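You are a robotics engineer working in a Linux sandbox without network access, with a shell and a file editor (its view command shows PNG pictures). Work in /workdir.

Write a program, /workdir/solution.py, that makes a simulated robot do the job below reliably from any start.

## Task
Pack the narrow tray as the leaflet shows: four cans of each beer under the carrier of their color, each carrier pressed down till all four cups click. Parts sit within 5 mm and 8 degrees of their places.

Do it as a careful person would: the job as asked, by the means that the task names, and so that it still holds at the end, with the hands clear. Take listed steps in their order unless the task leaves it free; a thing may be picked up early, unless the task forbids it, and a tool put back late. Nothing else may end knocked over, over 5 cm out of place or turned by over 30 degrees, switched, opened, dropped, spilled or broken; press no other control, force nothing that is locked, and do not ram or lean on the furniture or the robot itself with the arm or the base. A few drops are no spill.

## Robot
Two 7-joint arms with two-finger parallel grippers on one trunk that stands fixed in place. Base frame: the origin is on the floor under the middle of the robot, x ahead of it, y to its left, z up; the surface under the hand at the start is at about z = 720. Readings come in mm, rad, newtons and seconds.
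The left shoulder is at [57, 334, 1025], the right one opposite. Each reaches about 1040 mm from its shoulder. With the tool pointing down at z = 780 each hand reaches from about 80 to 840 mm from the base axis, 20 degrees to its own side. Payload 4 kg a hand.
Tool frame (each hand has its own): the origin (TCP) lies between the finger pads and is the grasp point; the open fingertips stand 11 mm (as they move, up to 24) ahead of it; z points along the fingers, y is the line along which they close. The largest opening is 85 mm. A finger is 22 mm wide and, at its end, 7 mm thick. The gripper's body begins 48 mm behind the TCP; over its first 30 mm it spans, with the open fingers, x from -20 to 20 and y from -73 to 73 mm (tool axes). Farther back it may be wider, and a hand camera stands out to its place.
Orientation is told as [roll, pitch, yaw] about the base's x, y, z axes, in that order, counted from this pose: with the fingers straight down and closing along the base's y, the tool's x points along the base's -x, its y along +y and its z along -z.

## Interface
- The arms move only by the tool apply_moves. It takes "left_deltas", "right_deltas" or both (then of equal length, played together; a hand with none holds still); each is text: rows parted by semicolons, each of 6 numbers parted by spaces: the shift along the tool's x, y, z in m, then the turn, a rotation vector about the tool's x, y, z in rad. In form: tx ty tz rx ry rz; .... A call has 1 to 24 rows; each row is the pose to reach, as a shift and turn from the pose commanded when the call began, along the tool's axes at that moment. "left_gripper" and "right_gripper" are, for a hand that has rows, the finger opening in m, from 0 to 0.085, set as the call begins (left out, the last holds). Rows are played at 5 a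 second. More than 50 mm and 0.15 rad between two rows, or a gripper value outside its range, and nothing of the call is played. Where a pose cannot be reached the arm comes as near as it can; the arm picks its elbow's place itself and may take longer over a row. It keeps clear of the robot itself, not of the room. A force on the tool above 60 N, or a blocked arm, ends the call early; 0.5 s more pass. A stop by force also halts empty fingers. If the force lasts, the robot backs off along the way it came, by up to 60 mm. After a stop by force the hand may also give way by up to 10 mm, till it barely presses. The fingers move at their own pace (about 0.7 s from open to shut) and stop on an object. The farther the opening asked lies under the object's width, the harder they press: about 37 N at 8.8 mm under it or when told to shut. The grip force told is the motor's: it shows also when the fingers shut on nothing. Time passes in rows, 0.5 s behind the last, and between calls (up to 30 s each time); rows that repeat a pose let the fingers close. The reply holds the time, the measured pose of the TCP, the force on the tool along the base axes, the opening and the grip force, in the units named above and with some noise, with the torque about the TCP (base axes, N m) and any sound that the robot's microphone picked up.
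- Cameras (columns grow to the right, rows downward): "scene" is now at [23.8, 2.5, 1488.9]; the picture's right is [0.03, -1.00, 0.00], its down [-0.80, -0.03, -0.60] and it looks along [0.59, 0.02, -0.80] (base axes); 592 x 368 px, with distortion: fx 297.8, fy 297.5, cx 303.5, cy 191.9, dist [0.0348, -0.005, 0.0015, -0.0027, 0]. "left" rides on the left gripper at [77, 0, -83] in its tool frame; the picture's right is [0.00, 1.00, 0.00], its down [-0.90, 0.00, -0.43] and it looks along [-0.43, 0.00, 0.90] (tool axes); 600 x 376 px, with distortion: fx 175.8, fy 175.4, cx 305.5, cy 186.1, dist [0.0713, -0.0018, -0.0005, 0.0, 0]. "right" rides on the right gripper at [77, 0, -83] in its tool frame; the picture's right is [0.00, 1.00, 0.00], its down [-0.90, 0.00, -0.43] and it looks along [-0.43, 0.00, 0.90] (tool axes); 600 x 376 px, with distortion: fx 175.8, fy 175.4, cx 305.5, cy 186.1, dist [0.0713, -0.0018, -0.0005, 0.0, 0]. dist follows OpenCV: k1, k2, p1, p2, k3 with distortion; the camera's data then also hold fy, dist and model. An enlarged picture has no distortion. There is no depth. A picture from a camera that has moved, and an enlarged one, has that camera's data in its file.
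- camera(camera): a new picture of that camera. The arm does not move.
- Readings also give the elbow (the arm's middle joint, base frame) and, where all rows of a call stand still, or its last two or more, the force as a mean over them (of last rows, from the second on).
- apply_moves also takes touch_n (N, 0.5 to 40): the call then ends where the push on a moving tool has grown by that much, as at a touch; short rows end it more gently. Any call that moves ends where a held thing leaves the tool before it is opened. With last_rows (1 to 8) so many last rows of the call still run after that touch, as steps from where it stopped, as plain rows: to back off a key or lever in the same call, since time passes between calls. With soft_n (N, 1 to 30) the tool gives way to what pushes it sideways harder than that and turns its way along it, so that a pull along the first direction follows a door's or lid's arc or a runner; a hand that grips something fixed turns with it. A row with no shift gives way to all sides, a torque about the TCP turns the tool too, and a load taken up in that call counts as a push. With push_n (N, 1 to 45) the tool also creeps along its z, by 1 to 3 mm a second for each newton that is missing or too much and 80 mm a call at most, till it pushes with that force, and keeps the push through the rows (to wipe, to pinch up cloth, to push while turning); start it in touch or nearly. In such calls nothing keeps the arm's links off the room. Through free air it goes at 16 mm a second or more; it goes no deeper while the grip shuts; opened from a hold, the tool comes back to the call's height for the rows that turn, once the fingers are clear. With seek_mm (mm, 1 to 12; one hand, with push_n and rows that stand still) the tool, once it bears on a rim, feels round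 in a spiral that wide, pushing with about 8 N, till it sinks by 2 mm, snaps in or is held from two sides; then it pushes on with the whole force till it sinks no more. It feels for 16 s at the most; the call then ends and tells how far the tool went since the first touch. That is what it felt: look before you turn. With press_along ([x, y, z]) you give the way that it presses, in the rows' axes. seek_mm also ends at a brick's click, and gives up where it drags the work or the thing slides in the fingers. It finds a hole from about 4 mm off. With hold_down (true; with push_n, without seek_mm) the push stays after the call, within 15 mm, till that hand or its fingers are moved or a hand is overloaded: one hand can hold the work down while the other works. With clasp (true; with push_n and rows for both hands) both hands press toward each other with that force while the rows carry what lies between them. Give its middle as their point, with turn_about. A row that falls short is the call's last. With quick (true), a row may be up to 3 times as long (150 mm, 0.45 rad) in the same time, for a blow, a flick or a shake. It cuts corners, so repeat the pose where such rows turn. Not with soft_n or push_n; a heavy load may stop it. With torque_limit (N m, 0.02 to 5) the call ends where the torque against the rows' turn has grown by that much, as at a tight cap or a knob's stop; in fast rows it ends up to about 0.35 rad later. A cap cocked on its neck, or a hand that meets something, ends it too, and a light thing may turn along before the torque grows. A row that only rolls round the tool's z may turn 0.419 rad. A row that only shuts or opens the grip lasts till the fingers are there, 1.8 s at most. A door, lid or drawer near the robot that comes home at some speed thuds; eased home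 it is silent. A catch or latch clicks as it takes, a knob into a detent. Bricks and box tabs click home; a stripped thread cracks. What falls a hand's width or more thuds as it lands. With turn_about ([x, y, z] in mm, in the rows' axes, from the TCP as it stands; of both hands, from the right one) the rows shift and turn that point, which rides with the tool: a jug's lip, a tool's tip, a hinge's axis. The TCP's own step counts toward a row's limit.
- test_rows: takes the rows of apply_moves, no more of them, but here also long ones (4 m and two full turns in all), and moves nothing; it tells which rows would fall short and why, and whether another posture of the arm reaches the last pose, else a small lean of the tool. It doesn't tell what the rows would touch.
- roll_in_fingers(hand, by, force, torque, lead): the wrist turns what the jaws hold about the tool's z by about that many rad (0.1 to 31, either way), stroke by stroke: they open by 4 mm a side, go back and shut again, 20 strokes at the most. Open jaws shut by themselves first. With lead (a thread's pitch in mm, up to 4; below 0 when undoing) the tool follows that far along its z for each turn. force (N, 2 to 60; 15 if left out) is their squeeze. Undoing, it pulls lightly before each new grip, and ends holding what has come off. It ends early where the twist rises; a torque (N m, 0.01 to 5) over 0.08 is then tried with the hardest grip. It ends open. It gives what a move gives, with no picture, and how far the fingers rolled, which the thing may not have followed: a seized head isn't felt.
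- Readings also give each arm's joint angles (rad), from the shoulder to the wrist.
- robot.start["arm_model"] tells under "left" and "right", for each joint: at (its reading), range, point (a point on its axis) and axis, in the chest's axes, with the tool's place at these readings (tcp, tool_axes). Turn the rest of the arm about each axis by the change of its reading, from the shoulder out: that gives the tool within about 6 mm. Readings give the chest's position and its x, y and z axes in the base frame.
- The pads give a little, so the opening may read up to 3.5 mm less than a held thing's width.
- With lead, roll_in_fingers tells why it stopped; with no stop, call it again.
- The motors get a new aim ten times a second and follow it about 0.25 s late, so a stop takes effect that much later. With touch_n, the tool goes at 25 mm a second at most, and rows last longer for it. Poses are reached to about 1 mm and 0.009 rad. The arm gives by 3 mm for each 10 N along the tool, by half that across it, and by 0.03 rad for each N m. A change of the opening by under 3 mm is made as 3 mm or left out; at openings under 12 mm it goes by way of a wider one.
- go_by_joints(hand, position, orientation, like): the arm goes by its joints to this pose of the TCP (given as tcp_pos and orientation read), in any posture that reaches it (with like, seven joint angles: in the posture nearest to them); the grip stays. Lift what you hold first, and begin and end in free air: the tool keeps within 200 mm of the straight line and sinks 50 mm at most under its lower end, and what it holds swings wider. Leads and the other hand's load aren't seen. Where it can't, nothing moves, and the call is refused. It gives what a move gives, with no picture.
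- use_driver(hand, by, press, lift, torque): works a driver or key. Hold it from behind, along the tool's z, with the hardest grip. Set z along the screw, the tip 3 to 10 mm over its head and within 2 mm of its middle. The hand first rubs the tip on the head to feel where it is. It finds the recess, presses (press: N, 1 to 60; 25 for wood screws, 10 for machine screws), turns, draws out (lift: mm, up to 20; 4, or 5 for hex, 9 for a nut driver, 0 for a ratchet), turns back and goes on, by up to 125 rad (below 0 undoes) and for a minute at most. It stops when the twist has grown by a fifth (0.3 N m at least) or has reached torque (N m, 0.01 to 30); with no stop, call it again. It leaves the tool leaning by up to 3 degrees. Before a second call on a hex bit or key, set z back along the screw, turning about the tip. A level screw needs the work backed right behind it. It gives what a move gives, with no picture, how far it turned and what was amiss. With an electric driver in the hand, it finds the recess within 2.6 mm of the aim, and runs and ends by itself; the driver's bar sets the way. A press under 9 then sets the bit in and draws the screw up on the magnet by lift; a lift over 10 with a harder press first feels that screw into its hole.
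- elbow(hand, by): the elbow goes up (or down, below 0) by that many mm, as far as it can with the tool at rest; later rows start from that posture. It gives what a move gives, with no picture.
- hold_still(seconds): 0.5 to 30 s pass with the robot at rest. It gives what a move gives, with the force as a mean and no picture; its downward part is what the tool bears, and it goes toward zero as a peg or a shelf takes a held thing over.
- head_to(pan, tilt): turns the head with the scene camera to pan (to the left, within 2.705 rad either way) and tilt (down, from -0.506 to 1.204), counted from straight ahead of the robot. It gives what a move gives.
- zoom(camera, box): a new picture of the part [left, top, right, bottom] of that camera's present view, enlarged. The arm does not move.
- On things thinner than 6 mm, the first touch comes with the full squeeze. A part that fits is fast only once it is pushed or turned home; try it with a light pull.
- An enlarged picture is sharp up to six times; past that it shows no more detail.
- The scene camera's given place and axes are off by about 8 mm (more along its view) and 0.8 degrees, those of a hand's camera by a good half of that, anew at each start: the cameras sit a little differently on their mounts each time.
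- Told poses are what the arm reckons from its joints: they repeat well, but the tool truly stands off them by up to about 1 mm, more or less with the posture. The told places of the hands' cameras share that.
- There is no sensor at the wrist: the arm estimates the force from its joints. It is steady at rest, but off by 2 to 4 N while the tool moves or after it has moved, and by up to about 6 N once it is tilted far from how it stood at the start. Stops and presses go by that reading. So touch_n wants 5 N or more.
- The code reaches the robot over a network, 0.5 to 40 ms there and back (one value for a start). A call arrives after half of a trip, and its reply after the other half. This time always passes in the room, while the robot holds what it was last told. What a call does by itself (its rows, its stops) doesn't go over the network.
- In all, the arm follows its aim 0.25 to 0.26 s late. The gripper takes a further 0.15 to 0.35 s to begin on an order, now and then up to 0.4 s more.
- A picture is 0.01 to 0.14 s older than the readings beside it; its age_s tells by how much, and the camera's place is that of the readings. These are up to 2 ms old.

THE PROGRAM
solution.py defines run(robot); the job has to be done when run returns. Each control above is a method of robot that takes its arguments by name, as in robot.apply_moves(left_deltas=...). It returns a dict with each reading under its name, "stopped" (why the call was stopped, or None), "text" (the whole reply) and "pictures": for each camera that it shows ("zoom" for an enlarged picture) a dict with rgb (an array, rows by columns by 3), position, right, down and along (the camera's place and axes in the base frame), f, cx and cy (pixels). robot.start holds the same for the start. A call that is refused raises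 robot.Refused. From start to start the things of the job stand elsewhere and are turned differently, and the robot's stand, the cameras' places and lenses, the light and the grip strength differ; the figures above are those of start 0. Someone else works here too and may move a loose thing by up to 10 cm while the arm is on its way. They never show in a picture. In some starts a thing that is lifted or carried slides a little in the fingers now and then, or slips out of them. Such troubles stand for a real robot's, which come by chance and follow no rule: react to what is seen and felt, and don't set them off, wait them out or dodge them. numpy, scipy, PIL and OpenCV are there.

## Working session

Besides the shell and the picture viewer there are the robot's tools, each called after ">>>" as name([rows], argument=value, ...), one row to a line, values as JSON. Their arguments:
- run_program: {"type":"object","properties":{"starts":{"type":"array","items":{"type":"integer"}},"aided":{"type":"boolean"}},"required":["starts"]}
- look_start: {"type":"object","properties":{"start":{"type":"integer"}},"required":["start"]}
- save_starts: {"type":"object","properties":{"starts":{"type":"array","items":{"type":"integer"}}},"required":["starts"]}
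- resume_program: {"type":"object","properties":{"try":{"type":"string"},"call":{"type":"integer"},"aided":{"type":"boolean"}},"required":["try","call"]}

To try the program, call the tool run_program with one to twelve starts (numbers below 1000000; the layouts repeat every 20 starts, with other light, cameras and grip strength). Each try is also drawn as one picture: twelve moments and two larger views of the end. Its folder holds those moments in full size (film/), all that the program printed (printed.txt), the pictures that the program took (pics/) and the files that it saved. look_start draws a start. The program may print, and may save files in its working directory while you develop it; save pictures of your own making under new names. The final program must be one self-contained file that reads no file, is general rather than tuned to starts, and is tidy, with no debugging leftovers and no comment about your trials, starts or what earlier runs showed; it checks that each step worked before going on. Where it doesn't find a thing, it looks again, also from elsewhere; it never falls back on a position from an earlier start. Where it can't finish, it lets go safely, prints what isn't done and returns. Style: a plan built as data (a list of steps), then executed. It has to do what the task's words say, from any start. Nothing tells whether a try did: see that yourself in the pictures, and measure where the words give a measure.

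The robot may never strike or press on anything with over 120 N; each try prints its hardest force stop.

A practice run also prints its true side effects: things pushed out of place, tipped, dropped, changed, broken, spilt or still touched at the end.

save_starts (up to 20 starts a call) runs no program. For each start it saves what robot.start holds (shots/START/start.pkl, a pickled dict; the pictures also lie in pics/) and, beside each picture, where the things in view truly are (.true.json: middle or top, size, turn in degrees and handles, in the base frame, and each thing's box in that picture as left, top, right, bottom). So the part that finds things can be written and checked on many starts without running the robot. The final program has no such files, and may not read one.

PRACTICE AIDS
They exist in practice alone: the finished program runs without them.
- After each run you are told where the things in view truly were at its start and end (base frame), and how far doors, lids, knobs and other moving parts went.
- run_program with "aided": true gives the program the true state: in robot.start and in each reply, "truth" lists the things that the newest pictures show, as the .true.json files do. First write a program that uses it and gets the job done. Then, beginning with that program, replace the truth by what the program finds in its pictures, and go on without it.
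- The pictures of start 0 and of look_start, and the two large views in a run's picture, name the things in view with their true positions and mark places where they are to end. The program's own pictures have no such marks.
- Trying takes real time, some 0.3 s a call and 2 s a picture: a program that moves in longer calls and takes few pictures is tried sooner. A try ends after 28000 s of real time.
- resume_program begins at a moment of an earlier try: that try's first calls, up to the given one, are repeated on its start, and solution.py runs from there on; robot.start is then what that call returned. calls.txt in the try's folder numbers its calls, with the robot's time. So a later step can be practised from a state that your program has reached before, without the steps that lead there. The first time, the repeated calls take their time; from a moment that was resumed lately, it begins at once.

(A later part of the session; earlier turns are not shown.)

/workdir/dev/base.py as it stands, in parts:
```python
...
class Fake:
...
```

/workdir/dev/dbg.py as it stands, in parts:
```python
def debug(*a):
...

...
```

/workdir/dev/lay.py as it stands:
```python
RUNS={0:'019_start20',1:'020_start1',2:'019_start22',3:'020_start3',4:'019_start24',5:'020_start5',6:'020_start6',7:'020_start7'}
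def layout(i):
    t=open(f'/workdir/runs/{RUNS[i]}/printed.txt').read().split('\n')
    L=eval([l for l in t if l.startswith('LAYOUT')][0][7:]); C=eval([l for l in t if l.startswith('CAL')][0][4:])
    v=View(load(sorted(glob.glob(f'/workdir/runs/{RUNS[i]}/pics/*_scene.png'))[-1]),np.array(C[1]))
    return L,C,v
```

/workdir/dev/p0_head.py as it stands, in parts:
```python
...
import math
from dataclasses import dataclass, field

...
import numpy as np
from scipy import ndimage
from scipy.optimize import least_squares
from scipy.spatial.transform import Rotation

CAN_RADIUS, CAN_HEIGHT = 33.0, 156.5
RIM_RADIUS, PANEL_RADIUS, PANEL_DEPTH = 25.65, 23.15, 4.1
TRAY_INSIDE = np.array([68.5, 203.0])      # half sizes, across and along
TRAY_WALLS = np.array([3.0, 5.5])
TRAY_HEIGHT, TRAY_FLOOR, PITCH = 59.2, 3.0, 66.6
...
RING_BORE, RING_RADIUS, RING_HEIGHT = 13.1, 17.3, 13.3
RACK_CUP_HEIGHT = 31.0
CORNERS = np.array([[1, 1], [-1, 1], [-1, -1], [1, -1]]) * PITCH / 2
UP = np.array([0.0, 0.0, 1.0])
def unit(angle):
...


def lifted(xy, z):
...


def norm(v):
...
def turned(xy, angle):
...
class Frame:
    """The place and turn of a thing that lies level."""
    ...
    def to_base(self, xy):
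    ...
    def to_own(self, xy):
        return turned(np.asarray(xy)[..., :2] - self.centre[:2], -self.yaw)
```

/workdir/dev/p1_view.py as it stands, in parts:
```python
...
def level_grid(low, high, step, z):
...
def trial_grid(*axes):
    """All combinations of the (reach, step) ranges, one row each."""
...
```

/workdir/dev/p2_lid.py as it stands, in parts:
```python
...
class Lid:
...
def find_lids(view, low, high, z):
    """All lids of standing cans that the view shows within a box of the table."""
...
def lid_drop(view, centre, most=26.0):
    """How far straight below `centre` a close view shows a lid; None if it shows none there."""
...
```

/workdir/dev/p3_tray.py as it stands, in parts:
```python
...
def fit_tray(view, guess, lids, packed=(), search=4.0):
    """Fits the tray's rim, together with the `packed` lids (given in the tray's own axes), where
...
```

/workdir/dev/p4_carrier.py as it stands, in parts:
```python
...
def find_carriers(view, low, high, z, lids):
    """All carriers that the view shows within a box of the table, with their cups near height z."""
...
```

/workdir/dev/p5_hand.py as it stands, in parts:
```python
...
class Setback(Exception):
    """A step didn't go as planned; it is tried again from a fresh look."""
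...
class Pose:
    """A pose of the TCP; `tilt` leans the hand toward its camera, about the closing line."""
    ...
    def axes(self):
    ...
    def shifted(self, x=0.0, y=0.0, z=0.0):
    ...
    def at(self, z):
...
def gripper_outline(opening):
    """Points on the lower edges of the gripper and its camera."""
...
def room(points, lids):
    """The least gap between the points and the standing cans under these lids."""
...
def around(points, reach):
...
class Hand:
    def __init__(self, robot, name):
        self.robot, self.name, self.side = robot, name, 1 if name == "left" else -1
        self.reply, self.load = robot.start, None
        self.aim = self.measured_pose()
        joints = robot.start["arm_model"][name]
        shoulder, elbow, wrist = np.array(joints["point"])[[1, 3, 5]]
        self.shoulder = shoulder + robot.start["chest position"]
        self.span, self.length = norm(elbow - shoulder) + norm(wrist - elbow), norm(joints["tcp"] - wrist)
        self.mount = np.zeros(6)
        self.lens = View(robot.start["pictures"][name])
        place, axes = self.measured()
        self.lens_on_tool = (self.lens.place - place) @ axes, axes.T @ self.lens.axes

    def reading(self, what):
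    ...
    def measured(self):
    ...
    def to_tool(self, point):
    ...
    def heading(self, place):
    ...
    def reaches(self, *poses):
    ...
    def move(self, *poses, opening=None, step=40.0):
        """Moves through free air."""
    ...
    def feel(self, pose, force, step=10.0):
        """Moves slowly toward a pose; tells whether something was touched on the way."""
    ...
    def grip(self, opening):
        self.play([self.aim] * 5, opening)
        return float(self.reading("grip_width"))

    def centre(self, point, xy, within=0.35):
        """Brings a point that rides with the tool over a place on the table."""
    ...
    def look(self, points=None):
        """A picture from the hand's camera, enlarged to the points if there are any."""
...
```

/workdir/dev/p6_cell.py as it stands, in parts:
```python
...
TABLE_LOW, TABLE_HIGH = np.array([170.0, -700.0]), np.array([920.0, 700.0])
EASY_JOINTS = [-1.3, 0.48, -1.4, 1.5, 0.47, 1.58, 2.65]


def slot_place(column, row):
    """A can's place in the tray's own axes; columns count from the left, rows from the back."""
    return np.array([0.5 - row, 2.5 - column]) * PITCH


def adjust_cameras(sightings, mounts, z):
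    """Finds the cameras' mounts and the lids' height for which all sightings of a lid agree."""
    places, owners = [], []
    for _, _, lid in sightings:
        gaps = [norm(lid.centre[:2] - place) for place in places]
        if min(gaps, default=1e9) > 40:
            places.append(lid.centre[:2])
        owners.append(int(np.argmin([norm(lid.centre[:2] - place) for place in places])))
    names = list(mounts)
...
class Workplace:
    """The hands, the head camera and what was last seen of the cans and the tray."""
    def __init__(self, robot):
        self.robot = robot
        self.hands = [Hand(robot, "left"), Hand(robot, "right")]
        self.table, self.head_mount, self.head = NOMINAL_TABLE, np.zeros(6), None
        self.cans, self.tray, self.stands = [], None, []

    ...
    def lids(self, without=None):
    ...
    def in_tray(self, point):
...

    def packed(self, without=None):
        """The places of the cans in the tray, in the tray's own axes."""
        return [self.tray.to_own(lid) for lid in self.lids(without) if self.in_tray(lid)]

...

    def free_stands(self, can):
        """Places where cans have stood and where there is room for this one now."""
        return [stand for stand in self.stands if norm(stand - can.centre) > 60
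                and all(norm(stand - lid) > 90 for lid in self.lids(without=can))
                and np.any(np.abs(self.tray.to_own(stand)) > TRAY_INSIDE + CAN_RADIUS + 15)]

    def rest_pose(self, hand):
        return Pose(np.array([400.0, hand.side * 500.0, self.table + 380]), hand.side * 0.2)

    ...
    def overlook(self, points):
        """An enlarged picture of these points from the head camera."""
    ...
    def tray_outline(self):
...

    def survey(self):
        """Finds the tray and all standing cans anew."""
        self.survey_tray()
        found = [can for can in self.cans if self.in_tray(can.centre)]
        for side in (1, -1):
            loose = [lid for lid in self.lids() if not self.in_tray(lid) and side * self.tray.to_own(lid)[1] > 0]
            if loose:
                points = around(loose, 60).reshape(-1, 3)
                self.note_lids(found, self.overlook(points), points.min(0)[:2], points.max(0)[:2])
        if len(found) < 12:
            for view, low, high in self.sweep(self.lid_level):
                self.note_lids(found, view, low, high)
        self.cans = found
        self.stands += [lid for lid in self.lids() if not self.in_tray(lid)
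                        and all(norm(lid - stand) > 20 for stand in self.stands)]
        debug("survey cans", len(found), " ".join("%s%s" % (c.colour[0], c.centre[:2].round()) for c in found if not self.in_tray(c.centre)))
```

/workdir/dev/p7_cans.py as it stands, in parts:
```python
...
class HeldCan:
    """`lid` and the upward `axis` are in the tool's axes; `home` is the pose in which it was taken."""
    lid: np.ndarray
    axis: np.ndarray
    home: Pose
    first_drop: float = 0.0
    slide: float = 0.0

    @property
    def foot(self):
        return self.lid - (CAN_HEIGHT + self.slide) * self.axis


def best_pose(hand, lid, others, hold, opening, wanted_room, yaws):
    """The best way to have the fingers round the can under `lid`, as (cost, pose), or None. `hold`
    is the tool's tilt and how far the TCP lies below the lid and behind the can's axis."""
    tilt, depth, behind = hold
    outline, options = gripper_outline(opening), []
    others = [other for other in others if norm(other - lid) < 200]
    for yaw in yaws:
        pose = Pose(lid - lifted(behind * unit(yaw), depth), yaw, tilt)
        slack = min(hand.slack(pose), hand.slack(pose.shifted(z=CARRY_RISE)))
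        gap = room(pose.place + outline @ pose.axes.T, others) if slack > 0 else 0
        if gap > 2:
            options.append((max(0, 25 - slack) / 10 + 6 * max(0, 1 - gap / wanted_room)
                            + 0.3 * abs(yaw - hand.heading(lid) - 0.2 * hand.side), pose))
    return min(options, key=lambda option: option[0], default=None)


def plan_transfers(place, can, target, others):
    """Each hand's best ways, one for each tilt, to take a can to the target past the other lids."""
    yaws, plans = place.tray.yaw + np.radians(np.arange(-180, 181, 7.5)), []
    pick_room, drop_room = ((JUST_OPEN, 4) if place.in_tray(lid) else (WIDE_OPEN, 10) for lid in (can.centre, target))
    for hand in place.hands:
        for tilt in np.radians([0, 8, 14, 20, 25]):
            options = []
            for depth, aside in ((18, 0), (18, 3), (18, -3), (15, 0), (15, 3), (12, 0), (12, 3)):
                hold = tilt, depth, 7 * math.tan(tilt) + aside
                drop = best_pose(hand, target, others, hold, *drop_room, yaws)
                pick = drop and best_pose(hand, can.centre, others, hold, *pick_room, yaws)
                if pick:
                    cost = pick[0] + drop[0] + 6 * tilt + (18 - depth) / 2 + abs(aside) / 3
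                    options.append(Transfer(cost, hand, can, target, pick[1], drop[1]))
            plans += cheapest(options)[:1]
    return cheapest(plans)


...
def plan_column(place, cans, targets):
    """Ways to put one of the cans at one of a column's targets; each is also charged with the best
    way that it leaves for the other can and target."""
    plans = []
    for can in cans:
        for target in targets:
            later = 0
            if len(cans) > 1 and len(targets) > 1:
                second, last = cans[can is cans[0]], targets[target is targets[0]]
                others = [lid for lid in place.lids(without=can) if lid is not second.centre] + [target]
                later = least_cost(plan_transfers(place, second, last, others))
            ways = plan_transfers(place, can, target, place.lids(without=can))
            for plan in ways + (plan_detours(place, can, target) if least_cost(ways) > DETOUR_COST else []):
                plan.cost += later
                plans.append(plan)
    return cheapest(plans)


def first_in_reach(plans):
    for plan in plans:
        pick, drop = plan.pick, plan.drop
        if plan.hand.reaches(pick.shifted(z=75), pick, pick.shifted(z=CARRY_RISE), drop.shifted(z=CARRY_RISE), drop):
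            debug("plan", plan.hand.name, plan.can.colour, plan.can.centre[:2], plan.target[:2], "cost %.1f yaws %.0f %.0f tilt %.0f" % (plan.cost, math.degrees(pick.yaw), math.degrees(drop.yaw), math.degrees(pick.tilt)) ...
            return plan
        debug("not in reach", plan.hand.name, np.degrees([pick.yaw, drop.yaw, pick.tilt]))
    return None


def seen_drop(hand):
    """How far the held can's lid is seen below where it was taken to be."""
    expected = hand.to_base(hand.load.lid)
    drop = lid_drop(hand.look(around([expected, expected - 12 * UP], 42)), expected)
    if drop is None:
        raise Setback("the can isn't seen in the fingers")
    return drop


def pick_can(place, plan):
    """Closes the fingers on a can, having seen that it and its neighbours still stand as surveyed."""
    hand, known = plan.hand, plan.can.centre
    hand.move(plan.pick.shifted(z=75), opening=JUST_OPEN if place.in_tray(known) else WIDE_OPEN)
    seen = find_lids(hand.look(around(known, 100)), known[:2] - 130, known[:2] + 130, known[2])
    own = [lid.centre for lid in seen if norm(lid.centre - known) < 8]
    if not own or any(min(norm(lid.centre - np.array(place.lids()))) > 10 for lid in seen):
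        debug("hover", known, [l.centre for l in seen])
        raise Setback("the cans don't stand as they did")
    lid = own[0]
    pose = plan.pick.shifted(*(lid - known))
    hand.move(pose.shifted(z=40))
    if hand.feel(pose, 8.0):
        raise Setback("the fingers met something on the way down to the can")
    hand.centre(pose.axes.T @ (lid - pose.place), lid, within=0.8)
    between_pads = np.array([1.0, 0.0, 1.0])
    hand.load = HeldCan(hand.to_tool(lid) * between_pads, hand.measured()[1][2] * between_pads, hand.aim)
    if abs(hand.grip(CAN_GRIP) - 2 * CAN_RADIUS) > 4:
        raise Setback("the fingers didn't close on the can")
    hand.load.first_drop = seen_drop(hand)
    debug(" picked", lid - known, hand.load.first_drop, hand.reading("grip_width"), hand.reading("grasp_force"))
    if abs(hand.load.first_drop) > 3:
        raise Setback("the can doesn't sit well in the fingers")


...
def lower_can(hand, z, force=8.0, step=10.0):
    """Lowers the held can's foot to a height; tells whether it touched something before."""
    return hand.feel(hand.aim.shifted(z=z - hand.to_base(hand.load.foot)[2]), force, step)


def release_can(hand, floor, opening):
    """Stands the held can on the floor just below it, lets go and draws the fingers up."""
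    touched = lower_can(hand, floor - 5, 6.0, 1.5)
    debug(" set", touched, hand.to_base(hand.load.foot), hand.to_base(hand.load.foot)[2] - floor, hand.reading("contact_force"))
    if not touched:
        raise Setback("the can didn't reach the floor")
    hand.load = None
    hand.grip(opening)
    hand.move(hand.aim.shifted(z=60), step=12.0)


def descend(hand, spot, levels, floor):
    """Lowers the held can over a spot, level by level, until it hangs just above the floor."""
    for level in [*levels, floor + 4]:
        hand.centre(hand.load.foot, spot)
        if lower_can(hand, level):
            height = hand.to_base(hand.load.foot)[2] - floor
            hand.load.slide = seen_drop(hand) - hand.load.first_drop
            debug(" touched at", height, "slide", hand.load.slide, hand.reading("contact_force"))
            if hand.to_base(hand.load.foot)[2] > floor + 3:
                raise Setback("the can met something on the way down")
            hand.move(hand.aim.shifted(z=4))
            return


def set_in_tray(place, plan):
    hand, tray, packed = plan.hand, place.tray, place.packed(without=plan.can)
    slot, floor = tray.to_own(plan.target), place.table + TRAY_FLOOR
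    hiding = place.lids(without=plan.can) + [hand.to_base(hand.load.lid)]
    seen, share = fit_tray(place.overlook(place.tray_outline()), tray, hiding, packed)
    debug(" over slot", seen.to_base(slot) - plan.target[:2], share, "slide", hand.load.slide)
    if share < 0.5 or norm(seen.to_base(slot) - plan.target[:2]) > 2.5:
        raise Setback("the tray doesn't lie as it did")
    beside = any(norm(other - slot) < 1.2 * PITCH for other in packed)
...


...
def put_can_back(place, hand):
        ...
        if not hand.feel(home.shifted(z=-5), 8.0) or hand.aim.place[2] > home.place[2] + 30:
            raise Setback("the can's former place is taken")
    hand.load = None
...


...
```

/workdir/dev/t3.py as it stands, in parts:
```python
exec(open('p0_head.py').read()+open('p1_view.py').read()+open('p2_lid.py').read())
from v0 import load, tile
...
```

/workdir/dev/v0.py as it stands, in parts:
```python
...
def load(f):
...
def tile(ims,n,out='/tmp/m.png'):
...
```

View /tmp/m.png

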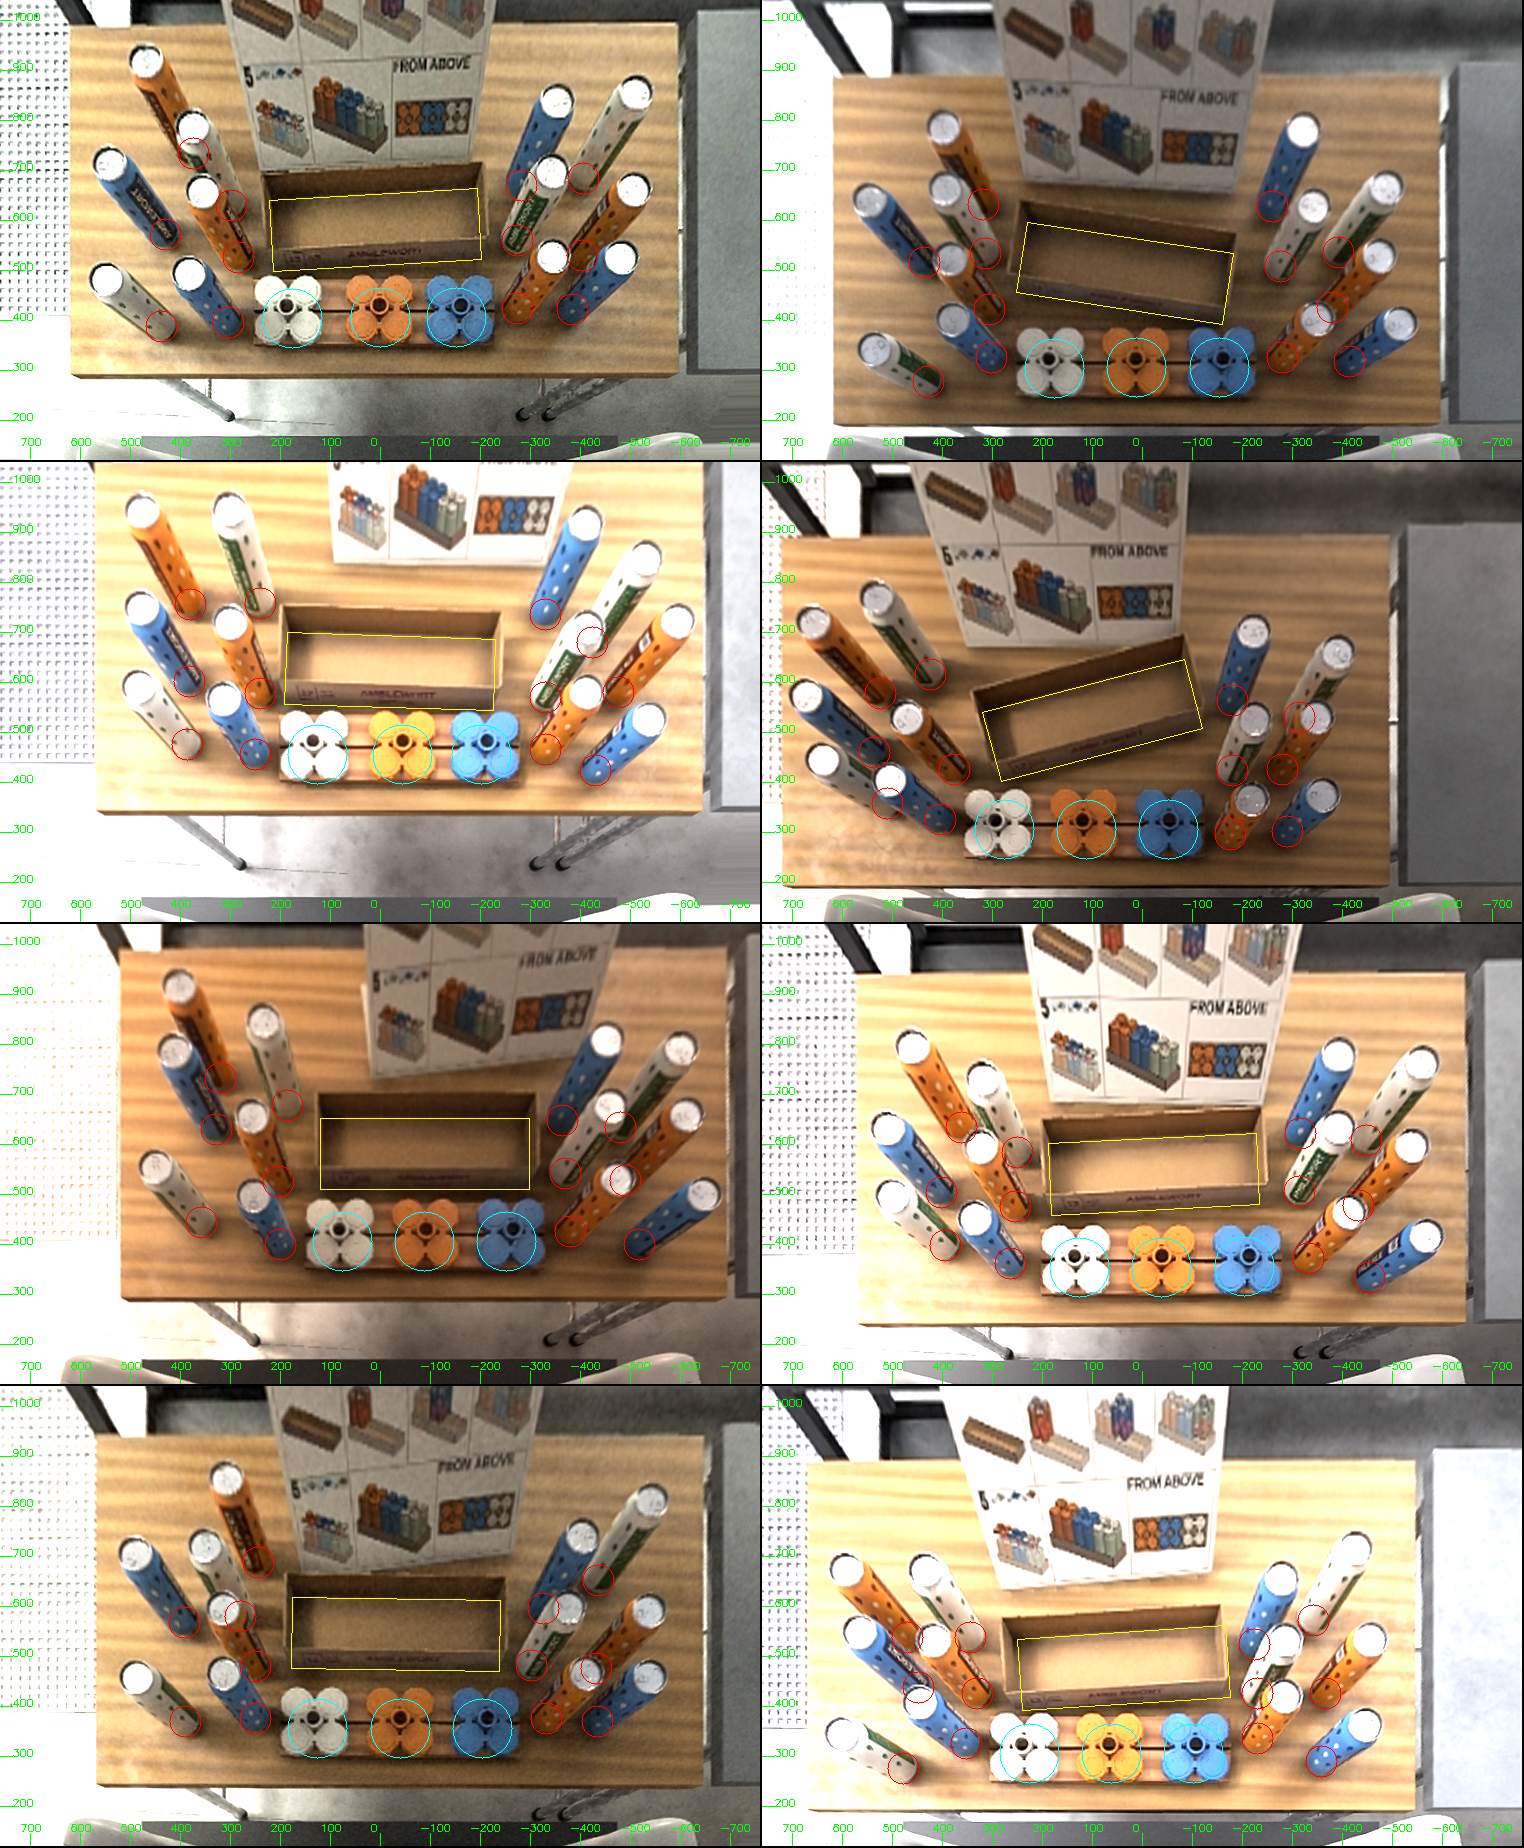

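```bash
cd /workdir/dev; mkdir -p old; cp p*.py old/; git init -q . 2>/dev/null; git add -A >/dev/null; git -c user.name=a -c user.email=a@b commit -qm "high carry" ; 
python3 - <<'EOF'
import re
s=open('p0_head.py').read()
s=s.replace("from scipy import ndimage\n","from scipy import ndimage, sparse\n").replace("from scipy.spatial.transform","from scipy.sparse.csgraph import dijkstra\nfrom scipy.spatial.transform")
s=s.replace('''        return turned(np.asarray(xy)[..., :2] - self.centre[:2], -self.yaw)
''','''        return turned(np.asarray(xy)[..., :2] - self.centre[:2], -self.yaw)

    def outside(self, xy, half_sizes):
        """How far points lie outside a box of these half sizes; below zero if they are inside."""
        return (np.abs(self.to_own(xy)) - half_sizes).max(-1)
''')
s=s.replace("RACK_CUP_HEIGHT = 31.0\n","RACK_SIZE, RACK_CUP_HEIGHT = np.array([66.0, 242.0]), 31.0\n")
open('p0_head.py','w').write(s)
EOF
git mv p7_cans.py p8_cans.py
cat > p7_routes.py <<'EOF'

# ---------------------------------------------------------------- routes

LOW_RISE, HIGH_RISE = TRAY_HEIGHT + 14, CAN_HEIGHT + 24
CELL, LEAST_GAP, EASY_GAP = 5.0, 8.0, 28.0


def can_gaps(points, lids):
    """The gap that a can at each of the points would have to the nearest standing can."""
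    if not len(lids):
        return np.full(points.shape[:-1], 100.0)
    return norm(points[..., None, :2] - np.asarray(lids)[:, :2]).min(-1) - 2 * CAN_RADIUS


def distances(path):
    return np.r_[0, np.cumsum(norm(np.diff(path, axis=0)))]


def along(path, lengths):
    return np.stack([np.interp(lengths, distances(path), axis) for axis in path.T], -1)


class Routes:
    """The ways from one place to all others for a can that is carried low, between the standing
    cans and mostly over level ground, so that it lands on its foot if it slips."""

    def __init__(self, place, start, others):
        self.start, self.others = start[:2], others
        low, high = place.bounds(start)
        self.low = self.start - np.ceil((self.start - low) / CELL) * CELL
        self.cells = level_grid(self.low, high + CELL, CELL, 0.0)[..., :2]
        gaps = can_gaps(self.cells, others)
        uneven = (np.abs(place.tray.outside(self.cells, TRAY_INSIDE + 2)) < CAN_RADIUS) \
            | (place.rack.outside(self.cells, RACK_SIZE) < CAN_RADIUS)
        tolls = 1 + 3 * uneven + 8 * np.clip(1 - gaps / EASY_GAP, 0, 1) ** 2 + 40 * np.clip(1 - gaps / LEAST_GAP, 0, 2)
        tolls[(gaps < -5) | place.near_leaflet(self.cells, start)] = np.inf
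        index, links = np.arange(tolls.size).reshape(tolls.shape), []
        for i, j in ((0, 1), (1, 0), (1, 1), (1, -1), (1, 2), (1, -2), (2, 1), (2, -1)):
            here = index[:len(index) - i, max(-j, 0):index.shape[1] - max(j, 0)].ravel()
            there = here + i * index.shape[1] + j
            links.append(np.c_[(tolls.flat[here] + tolls.flat[there]) / 2 * math.hypot(i, j) * CELL, here, there])
        links = np.concatenate(links)
        weights, here, there = links[np.isfinite(links[:, 0])].T
        graph = sparse.csr_matrix((weights, (here.astype(int), there.astype(int))), (tolls.size,) * 2)
        self.costs, self.sources = dijkstra(graph, False, self.index(start), True)

    def index(self, point):
        cell = np.rint((point[:2] - self.low) / CELL).astype(int)
        return np.ravel_multi_index(cell, self.cells.shape[:2], mode="clip")

    def cost(self, goal):
        return self.costs[self.index(goal)]

    def path(self, goal):
        """The way to a goal as points in the plane, or None if there is no room for one."""
        trail = [self.index(goal)]
        if not np.isfinite(self.costs[trail[0]]):
            return None
        while self.sources[trail[-1]] >= 0:
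            trail.append(self.sources[trail[-1]])
        path = self.cells.reshape(-1, 2)[trail[::-1]]
        lengths = np.arange(0, distances(path)[-1] + 1, 3.0)
        path = ndimage.gaussian_filter1d(along(path, lengths), 2, axis=0, mode="nearest")
        path = path[(norm(path - self.start) > 20) & (norm(path - goal[:2]) > 20)]
        if can_gaps(path, self.others).min(initial=100) < LEAST_GAP:
            return None
        return np.r_[[self.start], path, [goal[:2]]]
EOF
python3 - <<'EOF'
s=open('/workdir/dev/p6_cell.py').read()
old=s[s.index("    def free_stands"):s.index("    def rest_pose")]
new='''    def bounds(self, *points):
        """The part of the table that is known from where things have stood on it."""
        known = np.array([point[:2] for point in (*self.stands, *points, *self.tray_outline())])
        return known.min(0) - (25, 45), known.max(0) + 45

    def near_leaflet(self, points, free=None):
        """Where a can might touch the leaflet behind the tray, given that the place `free` is free."""
        corners = self.tray.to_base(np.sign(CORNERS) * (TRAY_INSIDE + TRAY_WALLS))
        behind, aside = corners[:, 0].max(), np.abs(points[..., 1] - self.rack.centre[1])
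        reach = LEAFLET_REACH
        if free is not None and free[0] > behind:
            reach = min(reach, abs(free[1] - self.rack.centre[1]) - 3)
        return (points[..., 0] > behind) & (aside < reach)

'''
s=s.replace(old,new).replace("EASY_JOINTS = [","LEAFLET_REACH = 335.0\nEASY_JOINTS = [")
s=s.replace("self.cans, self.tray, self.stands = [], None, []","self.cans, self.tray, self.rack, self.stands = [], None, None, []")
open('/workdir/dev/p6_cell.py','w').write(s)
EOF
cat > t19.py <<'EOF'
exec(open('base.py').read()); exec(open('lay.py').read())
def world(i):
    L,C,v=layout(i); P=Workplace(Fake(i)); P.table=float(C[0])
    P.tray=Frame(np.array(L['tray'][0]),L['tray'][1]); P.cans=[Lid(np.array(p),1,1,c) for c,p in L['cans']]; P.stands=P.lids()
    P.rack=Frame(np.mean([c[1] for c in L['carriers']],0),0.0); P.view=v
    return P
if __name__=='__main__':
  for i in range(8):
    P=world(i); t=time.time(); out=[]
    for column in range(6):
        col=("orange", "blue", "white")[column // 2]
        for row in range(2):
            tgt=lifted(P.tray.to_base(slot_place(column,row)),880.)
            loose = sorted((can for can in P.cans if can.colour == col and not P.in_tray(can.centre)), key=lambda can: -can.centre[1])[:2-row]
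            res=[]
            for can in loose:
                R=Routes(P,can.centre,P.lids(without=can)); p=R.path(tgt)
                res.append((R.cost(tgt) if p is not None else 1e9,can))
            c,can=min(res,key=lambda r:r[0]); out.append('%.0f'%c if c<1e9 else 'NONE'); can.centre=tgt
    print(i,out,'%.1fs'%(time.time()-t))
EOF
python3 t19.py
```

```text
0 ['343', 'NONE', '1066', '1407', '1674', '1847', '697', '1305', '2344', '2386', '614', '772'] 0.3s
1 ['402', 'NONE', '926', '1204', '1264', '1395', '698', '1163', '1763', '2108', '542', '814'] 0.3s
2 ['335', '887', '1184', '1757', '1409', '1792', '713', '1456', '2224', '2191', '650', '956'] 0.3s
3 ['322', '754', '1188', '1457', '933', '1465', '671', '1357', '1095', '2145', '635', '643'] 0.4s
4 ['374', '1103', '1093', '1502', '1671', '1772', '612', '1303', '2231', '2421', '633', '745'] 0.3s
5 ['341', '826', '1194', '1495', '1664', '1665', '638', '1291', '2268', '2289', '507', '701'] 0.3s
6 ['364', 'NONE', '1240', '1632', '1675', '1698', '632', '1216', '2166', '2270', '572', '906'] 0.3s
7 ['329', 'NONE', '1223', '1518', '1763', '1963', '600', '1244', '2266', '2558', '636', '718'] 0.3sbash: git: command not found
bash: git: command not found
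bash: git: command not found
```

```bash
cd /workdir/dev; rm p7_cans.py; cat > p8_cans.py <<'EOF'

# ---------------------------------------------------------------- moving cans

WIDE_OPEN, JUST_OPEN, CAN_GRIP = 85.0, 73.0, 54.0
DETOUR_COST, HIGH_COST = 8.0, 30.0


@dataclass
class Transfer:
    """A way to take a can along `path`, raised by `rise`, to where its lid is at `target`."""
    cost: float
    hand: Hand
    can: Lid
    target: np.ndarray
    pick: Pose
    drop: Pose
    path: np.ndarray
    rise: float

    def poses(self, lengths, lid_on_tool):
        """The hand's poses after so many mm of the path; the wrist turns evenly on the way."""
        hand, poses = self.hand, []
        ends = self.pick.yaw - hand.heading(self.can.centre), self.drop.yaw - hand.heading(self.target)
        turns = np.interp(lengths, (0, distances(self.path)[-1] + 1e-6), ends)
        for lid, turn in zip(lifted(along(self.path, lengths), self.can.centre[2] + self.rise), turns):
            pose = Pose(lid, hand.heading(lid) + turn, self.pick.tilt)
            poses.append(pose.shifted(*-pose.axes @ lid_on_tool))
        return poses

    def sketch(self):
        return self.poses(np.linspace(0, distances(self.path)[-1], 8), (self.can.centre - self.pick.place) @ self.pick.axes)


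@dataclass
class HeldCan:
    """`lid` and the upward `axis` are in the tool's axes; `home` is the pose in which it was taken."""
    lid: np.ndarray
    axis: np.ndarray
    home: Pose
    first_drop: float = 0.0
    slide: float = 0.0

    @property
    def foot(self):
        return self.lid - (CAN_HEIGHT + self.slide) * self.axis


def cheapest(plans):
    return sorted(plans, key=lambda plan: plan.cost)


def least_cost(plans):
    return plans[0].cost if plans else 2 * HIGH_COST


def charged(plans, cost):
    return [replace(plan, cost=plan.cost + cost) for plan in plans]


def best_pose(hand, lid, others, hold, opening, wanted_room, yaws):
    """The best way to have the fingers round the can under `lid`, as (cost, pose), or None. `hold`
    is the tool's tilt and how far the TCP lies below the lid and behind the can's axis."""
    tilt, depth, behind = hold
    outline, options = gripper_outline(opening), []
    others = [other for other in others if norm(other - lid) < 200]
    for yaw in yaws:
        pose = Pose(lid - lifted(behind * unit(yaw), depth), yaw, tilt)
        slack = min(hand.slack(pose), hand.slack(pose.shifted(z=LOW_RISE)))
        gap = room(pose.place + outline @ pose.axes.T, others) if slack > 0 else 0
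        if gap > 2:
            options.append((max(0, 25 - slack) / 10 + 6 * max(0, 1 - gap / wanted_room)
                            + 0.3 * abs(yaw - hand.heading(lid) - 0.2 * hand.side), pose))
    return min(options, key=lambda option: option[0], default=None)


def roomiest_spot(place, target, others):
    """The spot near a target where a can goes down clear of other cans and of the tray's walls."""
    if not place.in_tray(target):
        return target[:2]
    spots = target[:2] + trial_grid((5, 0.25), (5, 0.25))
    gaps = np.minimum(can_gaps(spots, others), -place.tray.outside(spots, TRAY_INSIDE - CAN_RADIUS))
    return spots[(np.minimum(gaps, 3.0) - 0.1 * norm(spots - target[:2])).argmax()]


def plan_transfers(place, can, target, others):
    """Each hand's best ways, one for each tilt, to take a can to the target past the other lids."""
    if can_gaps(target, others) < -3.5:
        return []
    spot, routes = roomiest_spot(place, target, others), Routes(place, can.centre, others)
    path, rise, toll = routes.path(spot), LOW_RISE, routes.cost(spot) / 500
    if path is None:
        path, rise, toll = np.array([can.centre[:2], spot]), HIGH_RISE, HIGH_COST
    yaws, plans = place.tray.yaw + np.radians(np.arange(-180, 181, 7.5)), []
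    pick_room, drop_room = (finger_room(place, lid, others) for lid in (can.centre, target))
    for hand in place.hands:
        for tilt in np.radians([0, 8, 14, 20, 25]):
            options = []
            for depth, aside in ((18, 0), (18, 3), (18, -3), (15, 0), (15, 3), (12, 0), (12, 3)):
                hold = tilt, depth, 7 * math.tan(tilt) + aside
                drop = best_pose(hand, target, others, hold, *drop_room, yaws)
                pick = drop and best_pose(hand, can.centre, others, hold, *pick_room, yaws)
                if pick:
                    cost = toll + pick[0] + drop[0] + 6 * tilt + (18 - depth) / 2 + abs(aside) / 3
                    options.append(Transfer(cost, hand, can, target, pick[1], drop[1], path, rise))
            plans += [plan for plan in cheapest(options)[:1] if min(map(hand.slack, plan.sketch())) > 0]
    return cheapest(plans)


def finger_room(place, lid, others):
    """How wide the fingers are opened round a can, and the gap that they should keep from others."""
    return (JUST_OPEN, 4.0) if place.in_tray(lid) or can_gaps(lid, others) < 20 else (WIDE_OPEN, 10.0)


def spare_spots(place, others):
    """Places for a lid where a can may stand on the bare table with room all round."""
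    low, high = place.bounds()
    spots = level_grid(low + 15, high - 15, 15.0, place.lid_level).reshape(-1, 3)
    return spots[(can_gaps(spots, others) > 30) & ~place.near_leaflet(spots)
                 & (place.tray.outside(spots, TRAY_INSIDE) > CAN_RADIUS + 25)
                 & (place.rack.outside(spots, RACK_SIZE) > CAN_RADIUS + 15)]


def spread(spots, costs, count, spacing=60.0):
    """The cheapest few spots that lie well apart."""
    chosen = []
    for spot in spots[np.argsort(costs)][:np.isfinite(costs).sum()]:
        if len(chosen) < count and all(norm(spot - other) > spacing for other in chosen):
            chosen.append(spot)
    return chosen


def plan_aside(place, can, keep_free):
    """Ways to stand a can on a spare spot close by that is well clear of some points."""
    others = place.lids(without=can)
    spots, routes = spare_spots(place, others), Routes(place, can.centre, others)
    spots = spots[(can_gaps(spots, keep_free) > LEAST_GAP + 12) & (norm(spots - can.centre) > 15)]
    return cheapest(plan for spot in spread(spots, np.array([routes.cost(spot) for spot in spots]), 3)
                    for plan in plan_transfers(place, can, spot, others))


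def plan_clearings(place, can, target, movable):
    """Ways to stand another can aside so that this one has a low way to the target."""
    plans = []
    for blocker in movable:
        others = [lid for lid in place.lids(without=can) if lid is not blocker.centre]
        near = blocker is not can and min(norm(blocker.centre - can.centre), norm(blocker.centre - target)) < 250
        onward = plan_transfers(place, can, target, others) if near else []
        if least_cost(onward) < HIGH_COST:
            way = along(onward[0].path, np.linspace(0, distances(onward[0].path)[-1], 60))
            plans += charged(plan_aside(place, blocker, way), onward[0].cost + DETOUR_COST)
    return plans


def plan_relays(place, can, target):
    """Ways to stand a can nearer to the target, for the other hand to take it on from there."""
    others, plans = place.lids(without=can), []
    spots = spare_spots(place, others)
    for spot in spread(spots, norm(spots - target) + 0.5 * norm(spots - can.centre), 5):
        onward = plan_transfers(place, replace(can, centre=spot), target, others)
        if onward and norm(spot - can.centre) > 40:
            plans += charged(plan_transfers(place, can, spot, others), onward[0].cost + DETOUR_COST)
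    return plans


def plan_column(place, cans, targets, movable):
    """Ways to put one of the cans at one of a column's targets; each is also charged with the best
    way that it leaves for the other can and target."""
    options = []
    for can in cans:
        for target in targets:
            later = 0
            if len(cans) > 1 and len(targets) > 1:
                second, last = cans[can is cans[0]], targets[target is targets[0]]
                others = [lid for lid in place.lids(without=can) if lid is not second.centre] + [target]
                later = least_cost(plan_transfers(place, second, last, others))
            options.append((can, target, later, plan_transfers(place, can, target, place.lids(without=can))))
    plans = [plan for _, _, later, ways in options for plan in charged(ways, later)]
    if min(least_cost(ways) for *_, ways in options) > 2 * DETOUR_COST:
        for can, target, later, _ in options:
            plans += charged(plan_clearings(place, can, target, movable) + plan_relays(place, can, target), later)
    return cheapest(plans)


def first_in_reach(plans):
    for plan in plans:
        if plan.hand.reaches(plan.pick.shifted(z=75), plan.pick, *plan.sketch(), plan.drop):
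            debug("plan", plan.hand.name, plan.can.colour, plan.can.centre[:2], plan.target[:2], "cost %.1f yaws %.0f %.0f tilt %.0f rise %.0f" % (plan.cost, math.degrees(plan.pick.yaw), math.degrees(plan.drop.yaw), math.degrees(plan.pick.tilt), plan.rise), plan.can.centre - plan.pick.place, "t", plan.hand.reply["time_s"])
            return plan
        debug("not in reach", plan.hand.name, np.degrees([plan.pick.yaw, plan.drop.yaw, plan.pick.tilt]))
    raise Setback("no way is found to move the can")


def seen_drop(hand):
    """How far the held can's lid is seen below where it was taken to be."""
    expected = hand.to_base(hand.load.lid)
    drop = lid_drop(hand.look(around([expected, expected - 12 * UP], 42)), expected)
    if drop is None:
        raise Setback("the can isn't seen in the fingers")
    return drop


def expect_known(place, seen):
    if any(min(norm(lid.centre - np.array(place.lids()))) > 10 for lid in seen):
        debug("unexpected", [l.centre for l in seen])
        raise Setback("the cans don't stand as they did")


def pick_can(place, plan):
    """Closes the fingers on a can, having seen that it and its neighbours still stand as surveyed."""
    hand, known = plan.hand, plan.can.centre
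    hand.move(plan.pick.shifted(z=75), opening=finger_room(place, known, place.lids(without=plan.can))[0])
    seen = find_lids(hand.look(around(known, 100)), known[:2] - 130, known[:2] + 130, known[2])
    expect_known(place, seen)
    lid = next((lid.centre for lid in seen if norm(lid.centre - known) < 8), None)
    if lid is None:
        raise Setback("the can isn't where it was")
    pose = plan.pick.shifted(*(lid - known))
    hand.move(pose.shifted(z=40))
    if hand.feel(pose, 8.0):
        raise Setback("the fingers met something on the way down to the can")
    hand.centre(pose.axes.T @ (lid - pose.place), lid, within=0.8)
    between_pads = np.array([1.0, 0.0, 1.0])
    hand.load = HeldCan(hand.to_tool(lid) * between_pads, hand.measured()[1][2] * between_pads, hand.aim)
    if abs(hand.grip(CAN_GRIP) - 2 * CAN_RADIUS) > 4:
        raise Setback("the fingers didn't close on the can")
    hand.load.first_drop = seen_drop(hand)
    debug(" picked", lid - known, hand.load.first_drop, hand.reading("grip_width"), hand.reading("grasp_force"))
    if abs(hand.load.first_drop) > 3:
        raise Setback("the can doesn't sit well in the fingers")


def carry_can(place, plan):
    """Lifts the held can and takes it along its path, the slower the less room there is."""
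    hand, others = plan.hand, place.lids(without=plan.can)
    beside = around(lifted(plan.path, place.lid_level), 110).reshape(-1, 3)
    expect_known(place, find_lids(place.overlook(beside), beside.min(0)[:2], beside.max(0)[:2], place.lid_level))
    lengths, total = [0.0], distances(plan.path)[-1]
    while lengths[-1] < total:
        gap = can_gaps(along(plan.path, lengths[-1] + np.arange(0, 30, 5)), others).min()
        lengths.append(min(total, lengths[-1] + (25.0 if plan.rise == HIGH_RISE else np.clip(gap, 7, 25))))
    poses = plan.poses(lengths, hand.load.lid)
    poses = [pose.shifted(*-hand.bias * length / max(total, 1)) for pose, length in zip(poses, lengths)]
    top = hand.aim.shifted(z=plan.rise)
    hand.move(top, top, *poses[1:], step=26.0)
    hand.load.slide = seen_drop(hand) - hand.load.first_drop


def lower_can(hand, z, force=8.0, step=10.0):
    """Lowers the held can's foot to a height; tells whether it touched something before."""
    return hand.feel(hand.aim.shifted(z=z - hand.to_base(hand.load.foot)[2]), force, step)


def descend(hand, spot, levels, floor):
    """Lowers the held can over a spot, level by level, until it hangs just above the floor."""
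    for level in [*levels, floor + 4]:
        hand.centre(hand.load.foot, spot)
        if level < hand.to_base(hand.load.foot)[2] - 2 and lower_can(hand, level):
            height = hand.to_base(hand.load.foot)[2] - floor
            hand.load.slide = seen_drop(hand) - hand.load.first_drop
            debug(" touched at", height, "slide", hand.load.slide, hand.reading("contact_force"))
            if hand.to_base(hand.load.foot)[2] > floor + 3:
                raise Setback("the can met something on the way down")
            hand.move(hand.aim.shifted(z=4))
            return


def set_can_down(place, plan):
    """Stands the held can at its target, lets go and draws the fingers up."""
    hand, tray, others = plan.hand, place.tray, place.lids(without=plan.can)
    floor = plan.target[2] - CAN_HEIGHT
    if place.in_tray(plan.target):
        seen, share = fit_tray(place.overlook(place.tray_outline()), tray, others + [hand.to_base(hand.load.lid)],
                               [tray.to_own(lid) for lid in others if place.in_tray(lid)])
        debug(" over slot", seen.to_base(tray.to_own(plan.target)) - plan.target[:2], share, "slide", hand.load.slide)
        if share < 0.5 or norm(seen.to_base(tray.to_own(plan.target)) - plan.target[:2]) > 2.5:
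            raise Setback("the tray doesn't lie as it did")
    descend(hand, plan.path[-1] - hand.bias, [place.lid_level + 2, tray.centre[2] + 6], floor)
    hand.centre(hand.load.foot, plan.target[:2] - hand.bias)
    touched = lower_can(hand, floor - 5, 6.0, 1.5)
    debug(" set", touched, hand.to_base(hand.load.foot) - plan.target + CAN_HEIGHT * UP, hand.bias, hand.reading("contact_force"))
    if not touched:
        raise Setback("the can didn't reach the floor")
    hand.load = None
    hand.grip(finger_room(place, plan.target, others)[0])
    hand.move(hand.aim.shifted(z=60), step=12.0)


def move_can(place, plans):
    """Carries out the first plan that is in reach, and learns from where the can then stands."""
    plan = first_in_reach(plans)
    pick_can(place, plan)
    carry_can(place, plan)
    set_can_down(place, plan)
    plan.can.centre = plan.target
    place.survey()
    miss = min((lid[:2] - plan.target[:2] for lid in place.lids()), key=norm)
    if norm(miss) < 4 and place.in_tray(plan.target):
        plan.hand.bias = np.clip(plan.hand.bias + 0.5 * miss, -2, 2)


def put_can_back(hand):
    """Stands the held can where it was taken from, unless it hasn't left that place."""
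    home = hand.load.home
    if norm(hand.aim.place - home.place) > 3:
        if norm((hand.aim.place - home.place)[:2]) > 3:
            hand.move(hand.aim.at(home.place[2] + HIGH_RISE), step=20.0)
            hand.move(home.shifted(z=HIGH_RISE), step=30.0)
        if not hand.feel(home.shifted(z=-5), 8.0) or hand.aim.place[2] > home.place[2] + 30:
            raise Setback("the can's former place is taken")


def column_is_packed(place, column):
    return all(place.seated(column, row) for row in (0, 1))


def pack_column(place, column):
    """Makes one move toward having two cans of the right beer in a column of the tray."""
    settled = [place.seated(earlier, row) for earlier in range(column + 1) for row in (0, 1)]
    movable = [can for can in place.cans if not any(can is other for other in settled)]
    targets = [place.slot(column, row) for row in (0, 1) if not place.seated(column, row)]
    cans = sorted((can for can in movable if can.colour == BEERS[column // 2]),
                  key=lambda can: (not place.in_tray(can.centre), -can.centre[1]))
    if not cans:
        raise Setback(f"no {BEERS[column // 2]} can is seen standing")
    move_can(place, plan_column(place, cans[:1 if place.in_tray(cans[0].centre) else len(targets)], targets, movable))
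EOF
python3 - <<'EOF'
s=open('/workdir/dev/p0_head.py').read()
s=s.replace("from dataclasses import dataclass, field","from dataclasses import dataclass, replace")
s=s.replace("CAN_RADIUS, CAN_HEIGHT =",'BEERS = ("orange", "blue", "white")        # from left to right, as the leaflet shows them\nCAN_RADIUS, CAN_HEIGHT =')
open('/workdir/dev/p0_head.py','w').write(s)
s=open('/workdir/dev/p5_hand.py').read()
s=s.replace("        self.mount = np.zeros(6)\n","        self.mount, self.bias = np.zeros(6), np.zeros(2)\n")
open('/workdir/dev/p5_hand.py','w').write(s)
s=open('/workdir/dev/p6_cell.py').read()
a=s.index("def slot_place"); b=s.index("def adjust_cameras")
s=s[:a]+s[b:]
a=s.index("    def packed("); b=s.index("    def bounds")
s=s[:a]+'''    def slot(self, column, row):
        """Where a packed can's lid belongs; columns count from the left, rows from the back."""
        return lifted(self.tray.to_base(np.array([0.5 - row, 2.5 - column]) * PITCH), self.lid_level + TRAY_FLOOR)

    def seated(self, column, row):
        """The can that stands rightly in a slot, or None."""
        return next((can for can in self.cans if can.colour == BEERS[column // 2]
                     and norm(can.centre - self.slot(column, row)) < 3.5), None)

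'''+s[b:]
s=s.replace('''        debug("survey cans"''','''        if not self.rack:
            self.survey_rack()
        debug("survey cans"''')
s=s.replace('''    def survey(self):''','''    def survey_rack(self):
        low, high = self.tray.centre[:2] - (330, 380), self.tray.centre[:2] + (-40, 380)
        z = self.table + RACK_CUP_HEIGHT
        carriers = find_carriers(self.overlook(level_grid(low, high, 20.0, z)), low, high, z, self.lids())
        self.rack = Frame(np.mean([carrier.centre for carrier in carriers], 0), 0.0)

    def survey(self):''')
open('/workdir/dev/p6_cell.py','w').write(s)
EOF
cat > t20.py <<'EOF'
__name__='x'; exec(open('t19.py').read())
import sys
ims=[]
for i in map(int,sys.argv[1:]):
    P=world(i); t=time.time(); print(i,end=': ')
    lo,hi=(180,-660),(900,660); s=1.6
    im=np.clip(top(P.view,lo,hi,s,720.)*0.6+90,0,255).astype(np.uint8); px=lambda p:(int((hi[1]-p[1])/s),int((hi[0]-p[0])/s))
    COL={'orange':(255,90,0),'blue':(0,60,255),'white':(0,120,0)}
    for c in P.cans: cv2.circle(im,px(c.centre),int(33/s),COL[c.colour],2)
    def move_can(place,plans):
        p=plans[0]; print('%s%s t%.0f d%.0f c%.0f%s'%(p.hand.name[0],'' if P.in_tray(p.target) else '*',math.degrees(p.pick.tilt),(p.can.centre-p.pick.place)[2],p.cost,' HIGH' if p.rise>100 else ''),end=' | ',flush=True); p.can.centre=p.target
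        cv2.polylines(im,[np.array([px(q) for q in p.path])],False,COL[p.can.colour],1,cv2.LINE_AA); cv2.circle(im,px(p.target),int(33/s),COL[p.can.colour],1)
    for column in range(6):
        for k in range(6):
            if not column_is_packed(P,column): pack_column(P,column)
    print('%.0fs'%(time.time()-t)); ims.append(im)
tile(ims,2)
EOF
python3 t20.py 0 1 2 3 4 5 6 7
```

```text
0: l t0 d18 c31 | l* t0 d18 c11 | l t8 d18 c2 | r t8 d18 c7 | r t0 d18 c4 | l t0 d18 c8 | l t0 d18 c5 | r t0 d18 c5 | r t0 d18 c3 | l t8 d18 c11 | l t0 d18 c6 | r t0 d18 c4 | r t0 d18 c3 | 29s
1: l t0 d18 c31 | l* t0 d18 c9 | l t0 d18 c1 | r t0 d18 c6 | r t0 d18 c4 | l t0 d18 c7 | l t0 d18 c4 | r t0 d18 c5 | r t0 d18 c3 | l t0 d18 c10 | l t0 d18 c5 | r t0 d18 c4 | r t0 d18 c3 | 35s
2: l t8 d18 c3 | l t0 d18 c1 | r t14 d18 c9 | r t8 d18 c5 | r t8 d18 c9 | l t0 d18 c5 | r t0 d18 c6 | r t8 d18 c4 | l t14 d18 c17 | l t8 d15 c10 | r t0 d18 c4 | r t0 d18 c3 | 23s
3: l t0 d18 c2 | l t0 d18 c1 | l t0 d18 c7 | r t0 d18 c4 | l t0 d18 c5 | l t0 d18 c3 | r t0 d18 c6 | r t0 d18 c4 | l t0 d18 c6 | l t0 d18 c4 | r t0 d18 c4 | l t0 d18 c2 | 23s
4: l t0 d18 c4 | l t0 d18 c3 | r t0 d18 c7 | r t0 d18 c4 | r t0 d18 c8 | l t0 d18 c5 | r t0 d18 c6 | r t0 d18 c4 | r t25 d18 c18 | l t8 d15 c10 | r t0 d18 c4 | r t0 d18 c3 | 24s
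5: l t0 d18 c2 | l t0 d18 c2 | r t0 d18 c6 | r t0 d18 c4 | l t0 d18 c8 | l t0 d18 c5 | r t0 d18 c5 | r t0 d18 c3 | l t8 d18 c11 | l t0 d18 c6 | r t0 d18 c4 | r t0 d18 c3 | 24s
6: l t0 d18 c31 | l* t0 d18 c10 | l t0 d18 c2 | r t0 d18 c7 | r t0 d18 c4 | l t0 d18 c8 | l t0 d18 c5 | r t0 d18 c5 | r t0 d18 c4 | l t8 d18 c11 | l t0 d18 c6 | r t0 d18 c4 | r t0 d18 c3 | 33s
7: l t0 d18 c31 | l* t0 d18 c10 | l t0 d18 c2 | r t0 d18 c6 | r t0 d18 c4 | l t0 d18 c8 | l t0 d18 c5 | r t0 d18 c7 | r t8 d18 c5 | l t0 d18 c11 | l t0 d18 c6 | r t0 d18 c4 | r t0 d18 c3 | 33s
```

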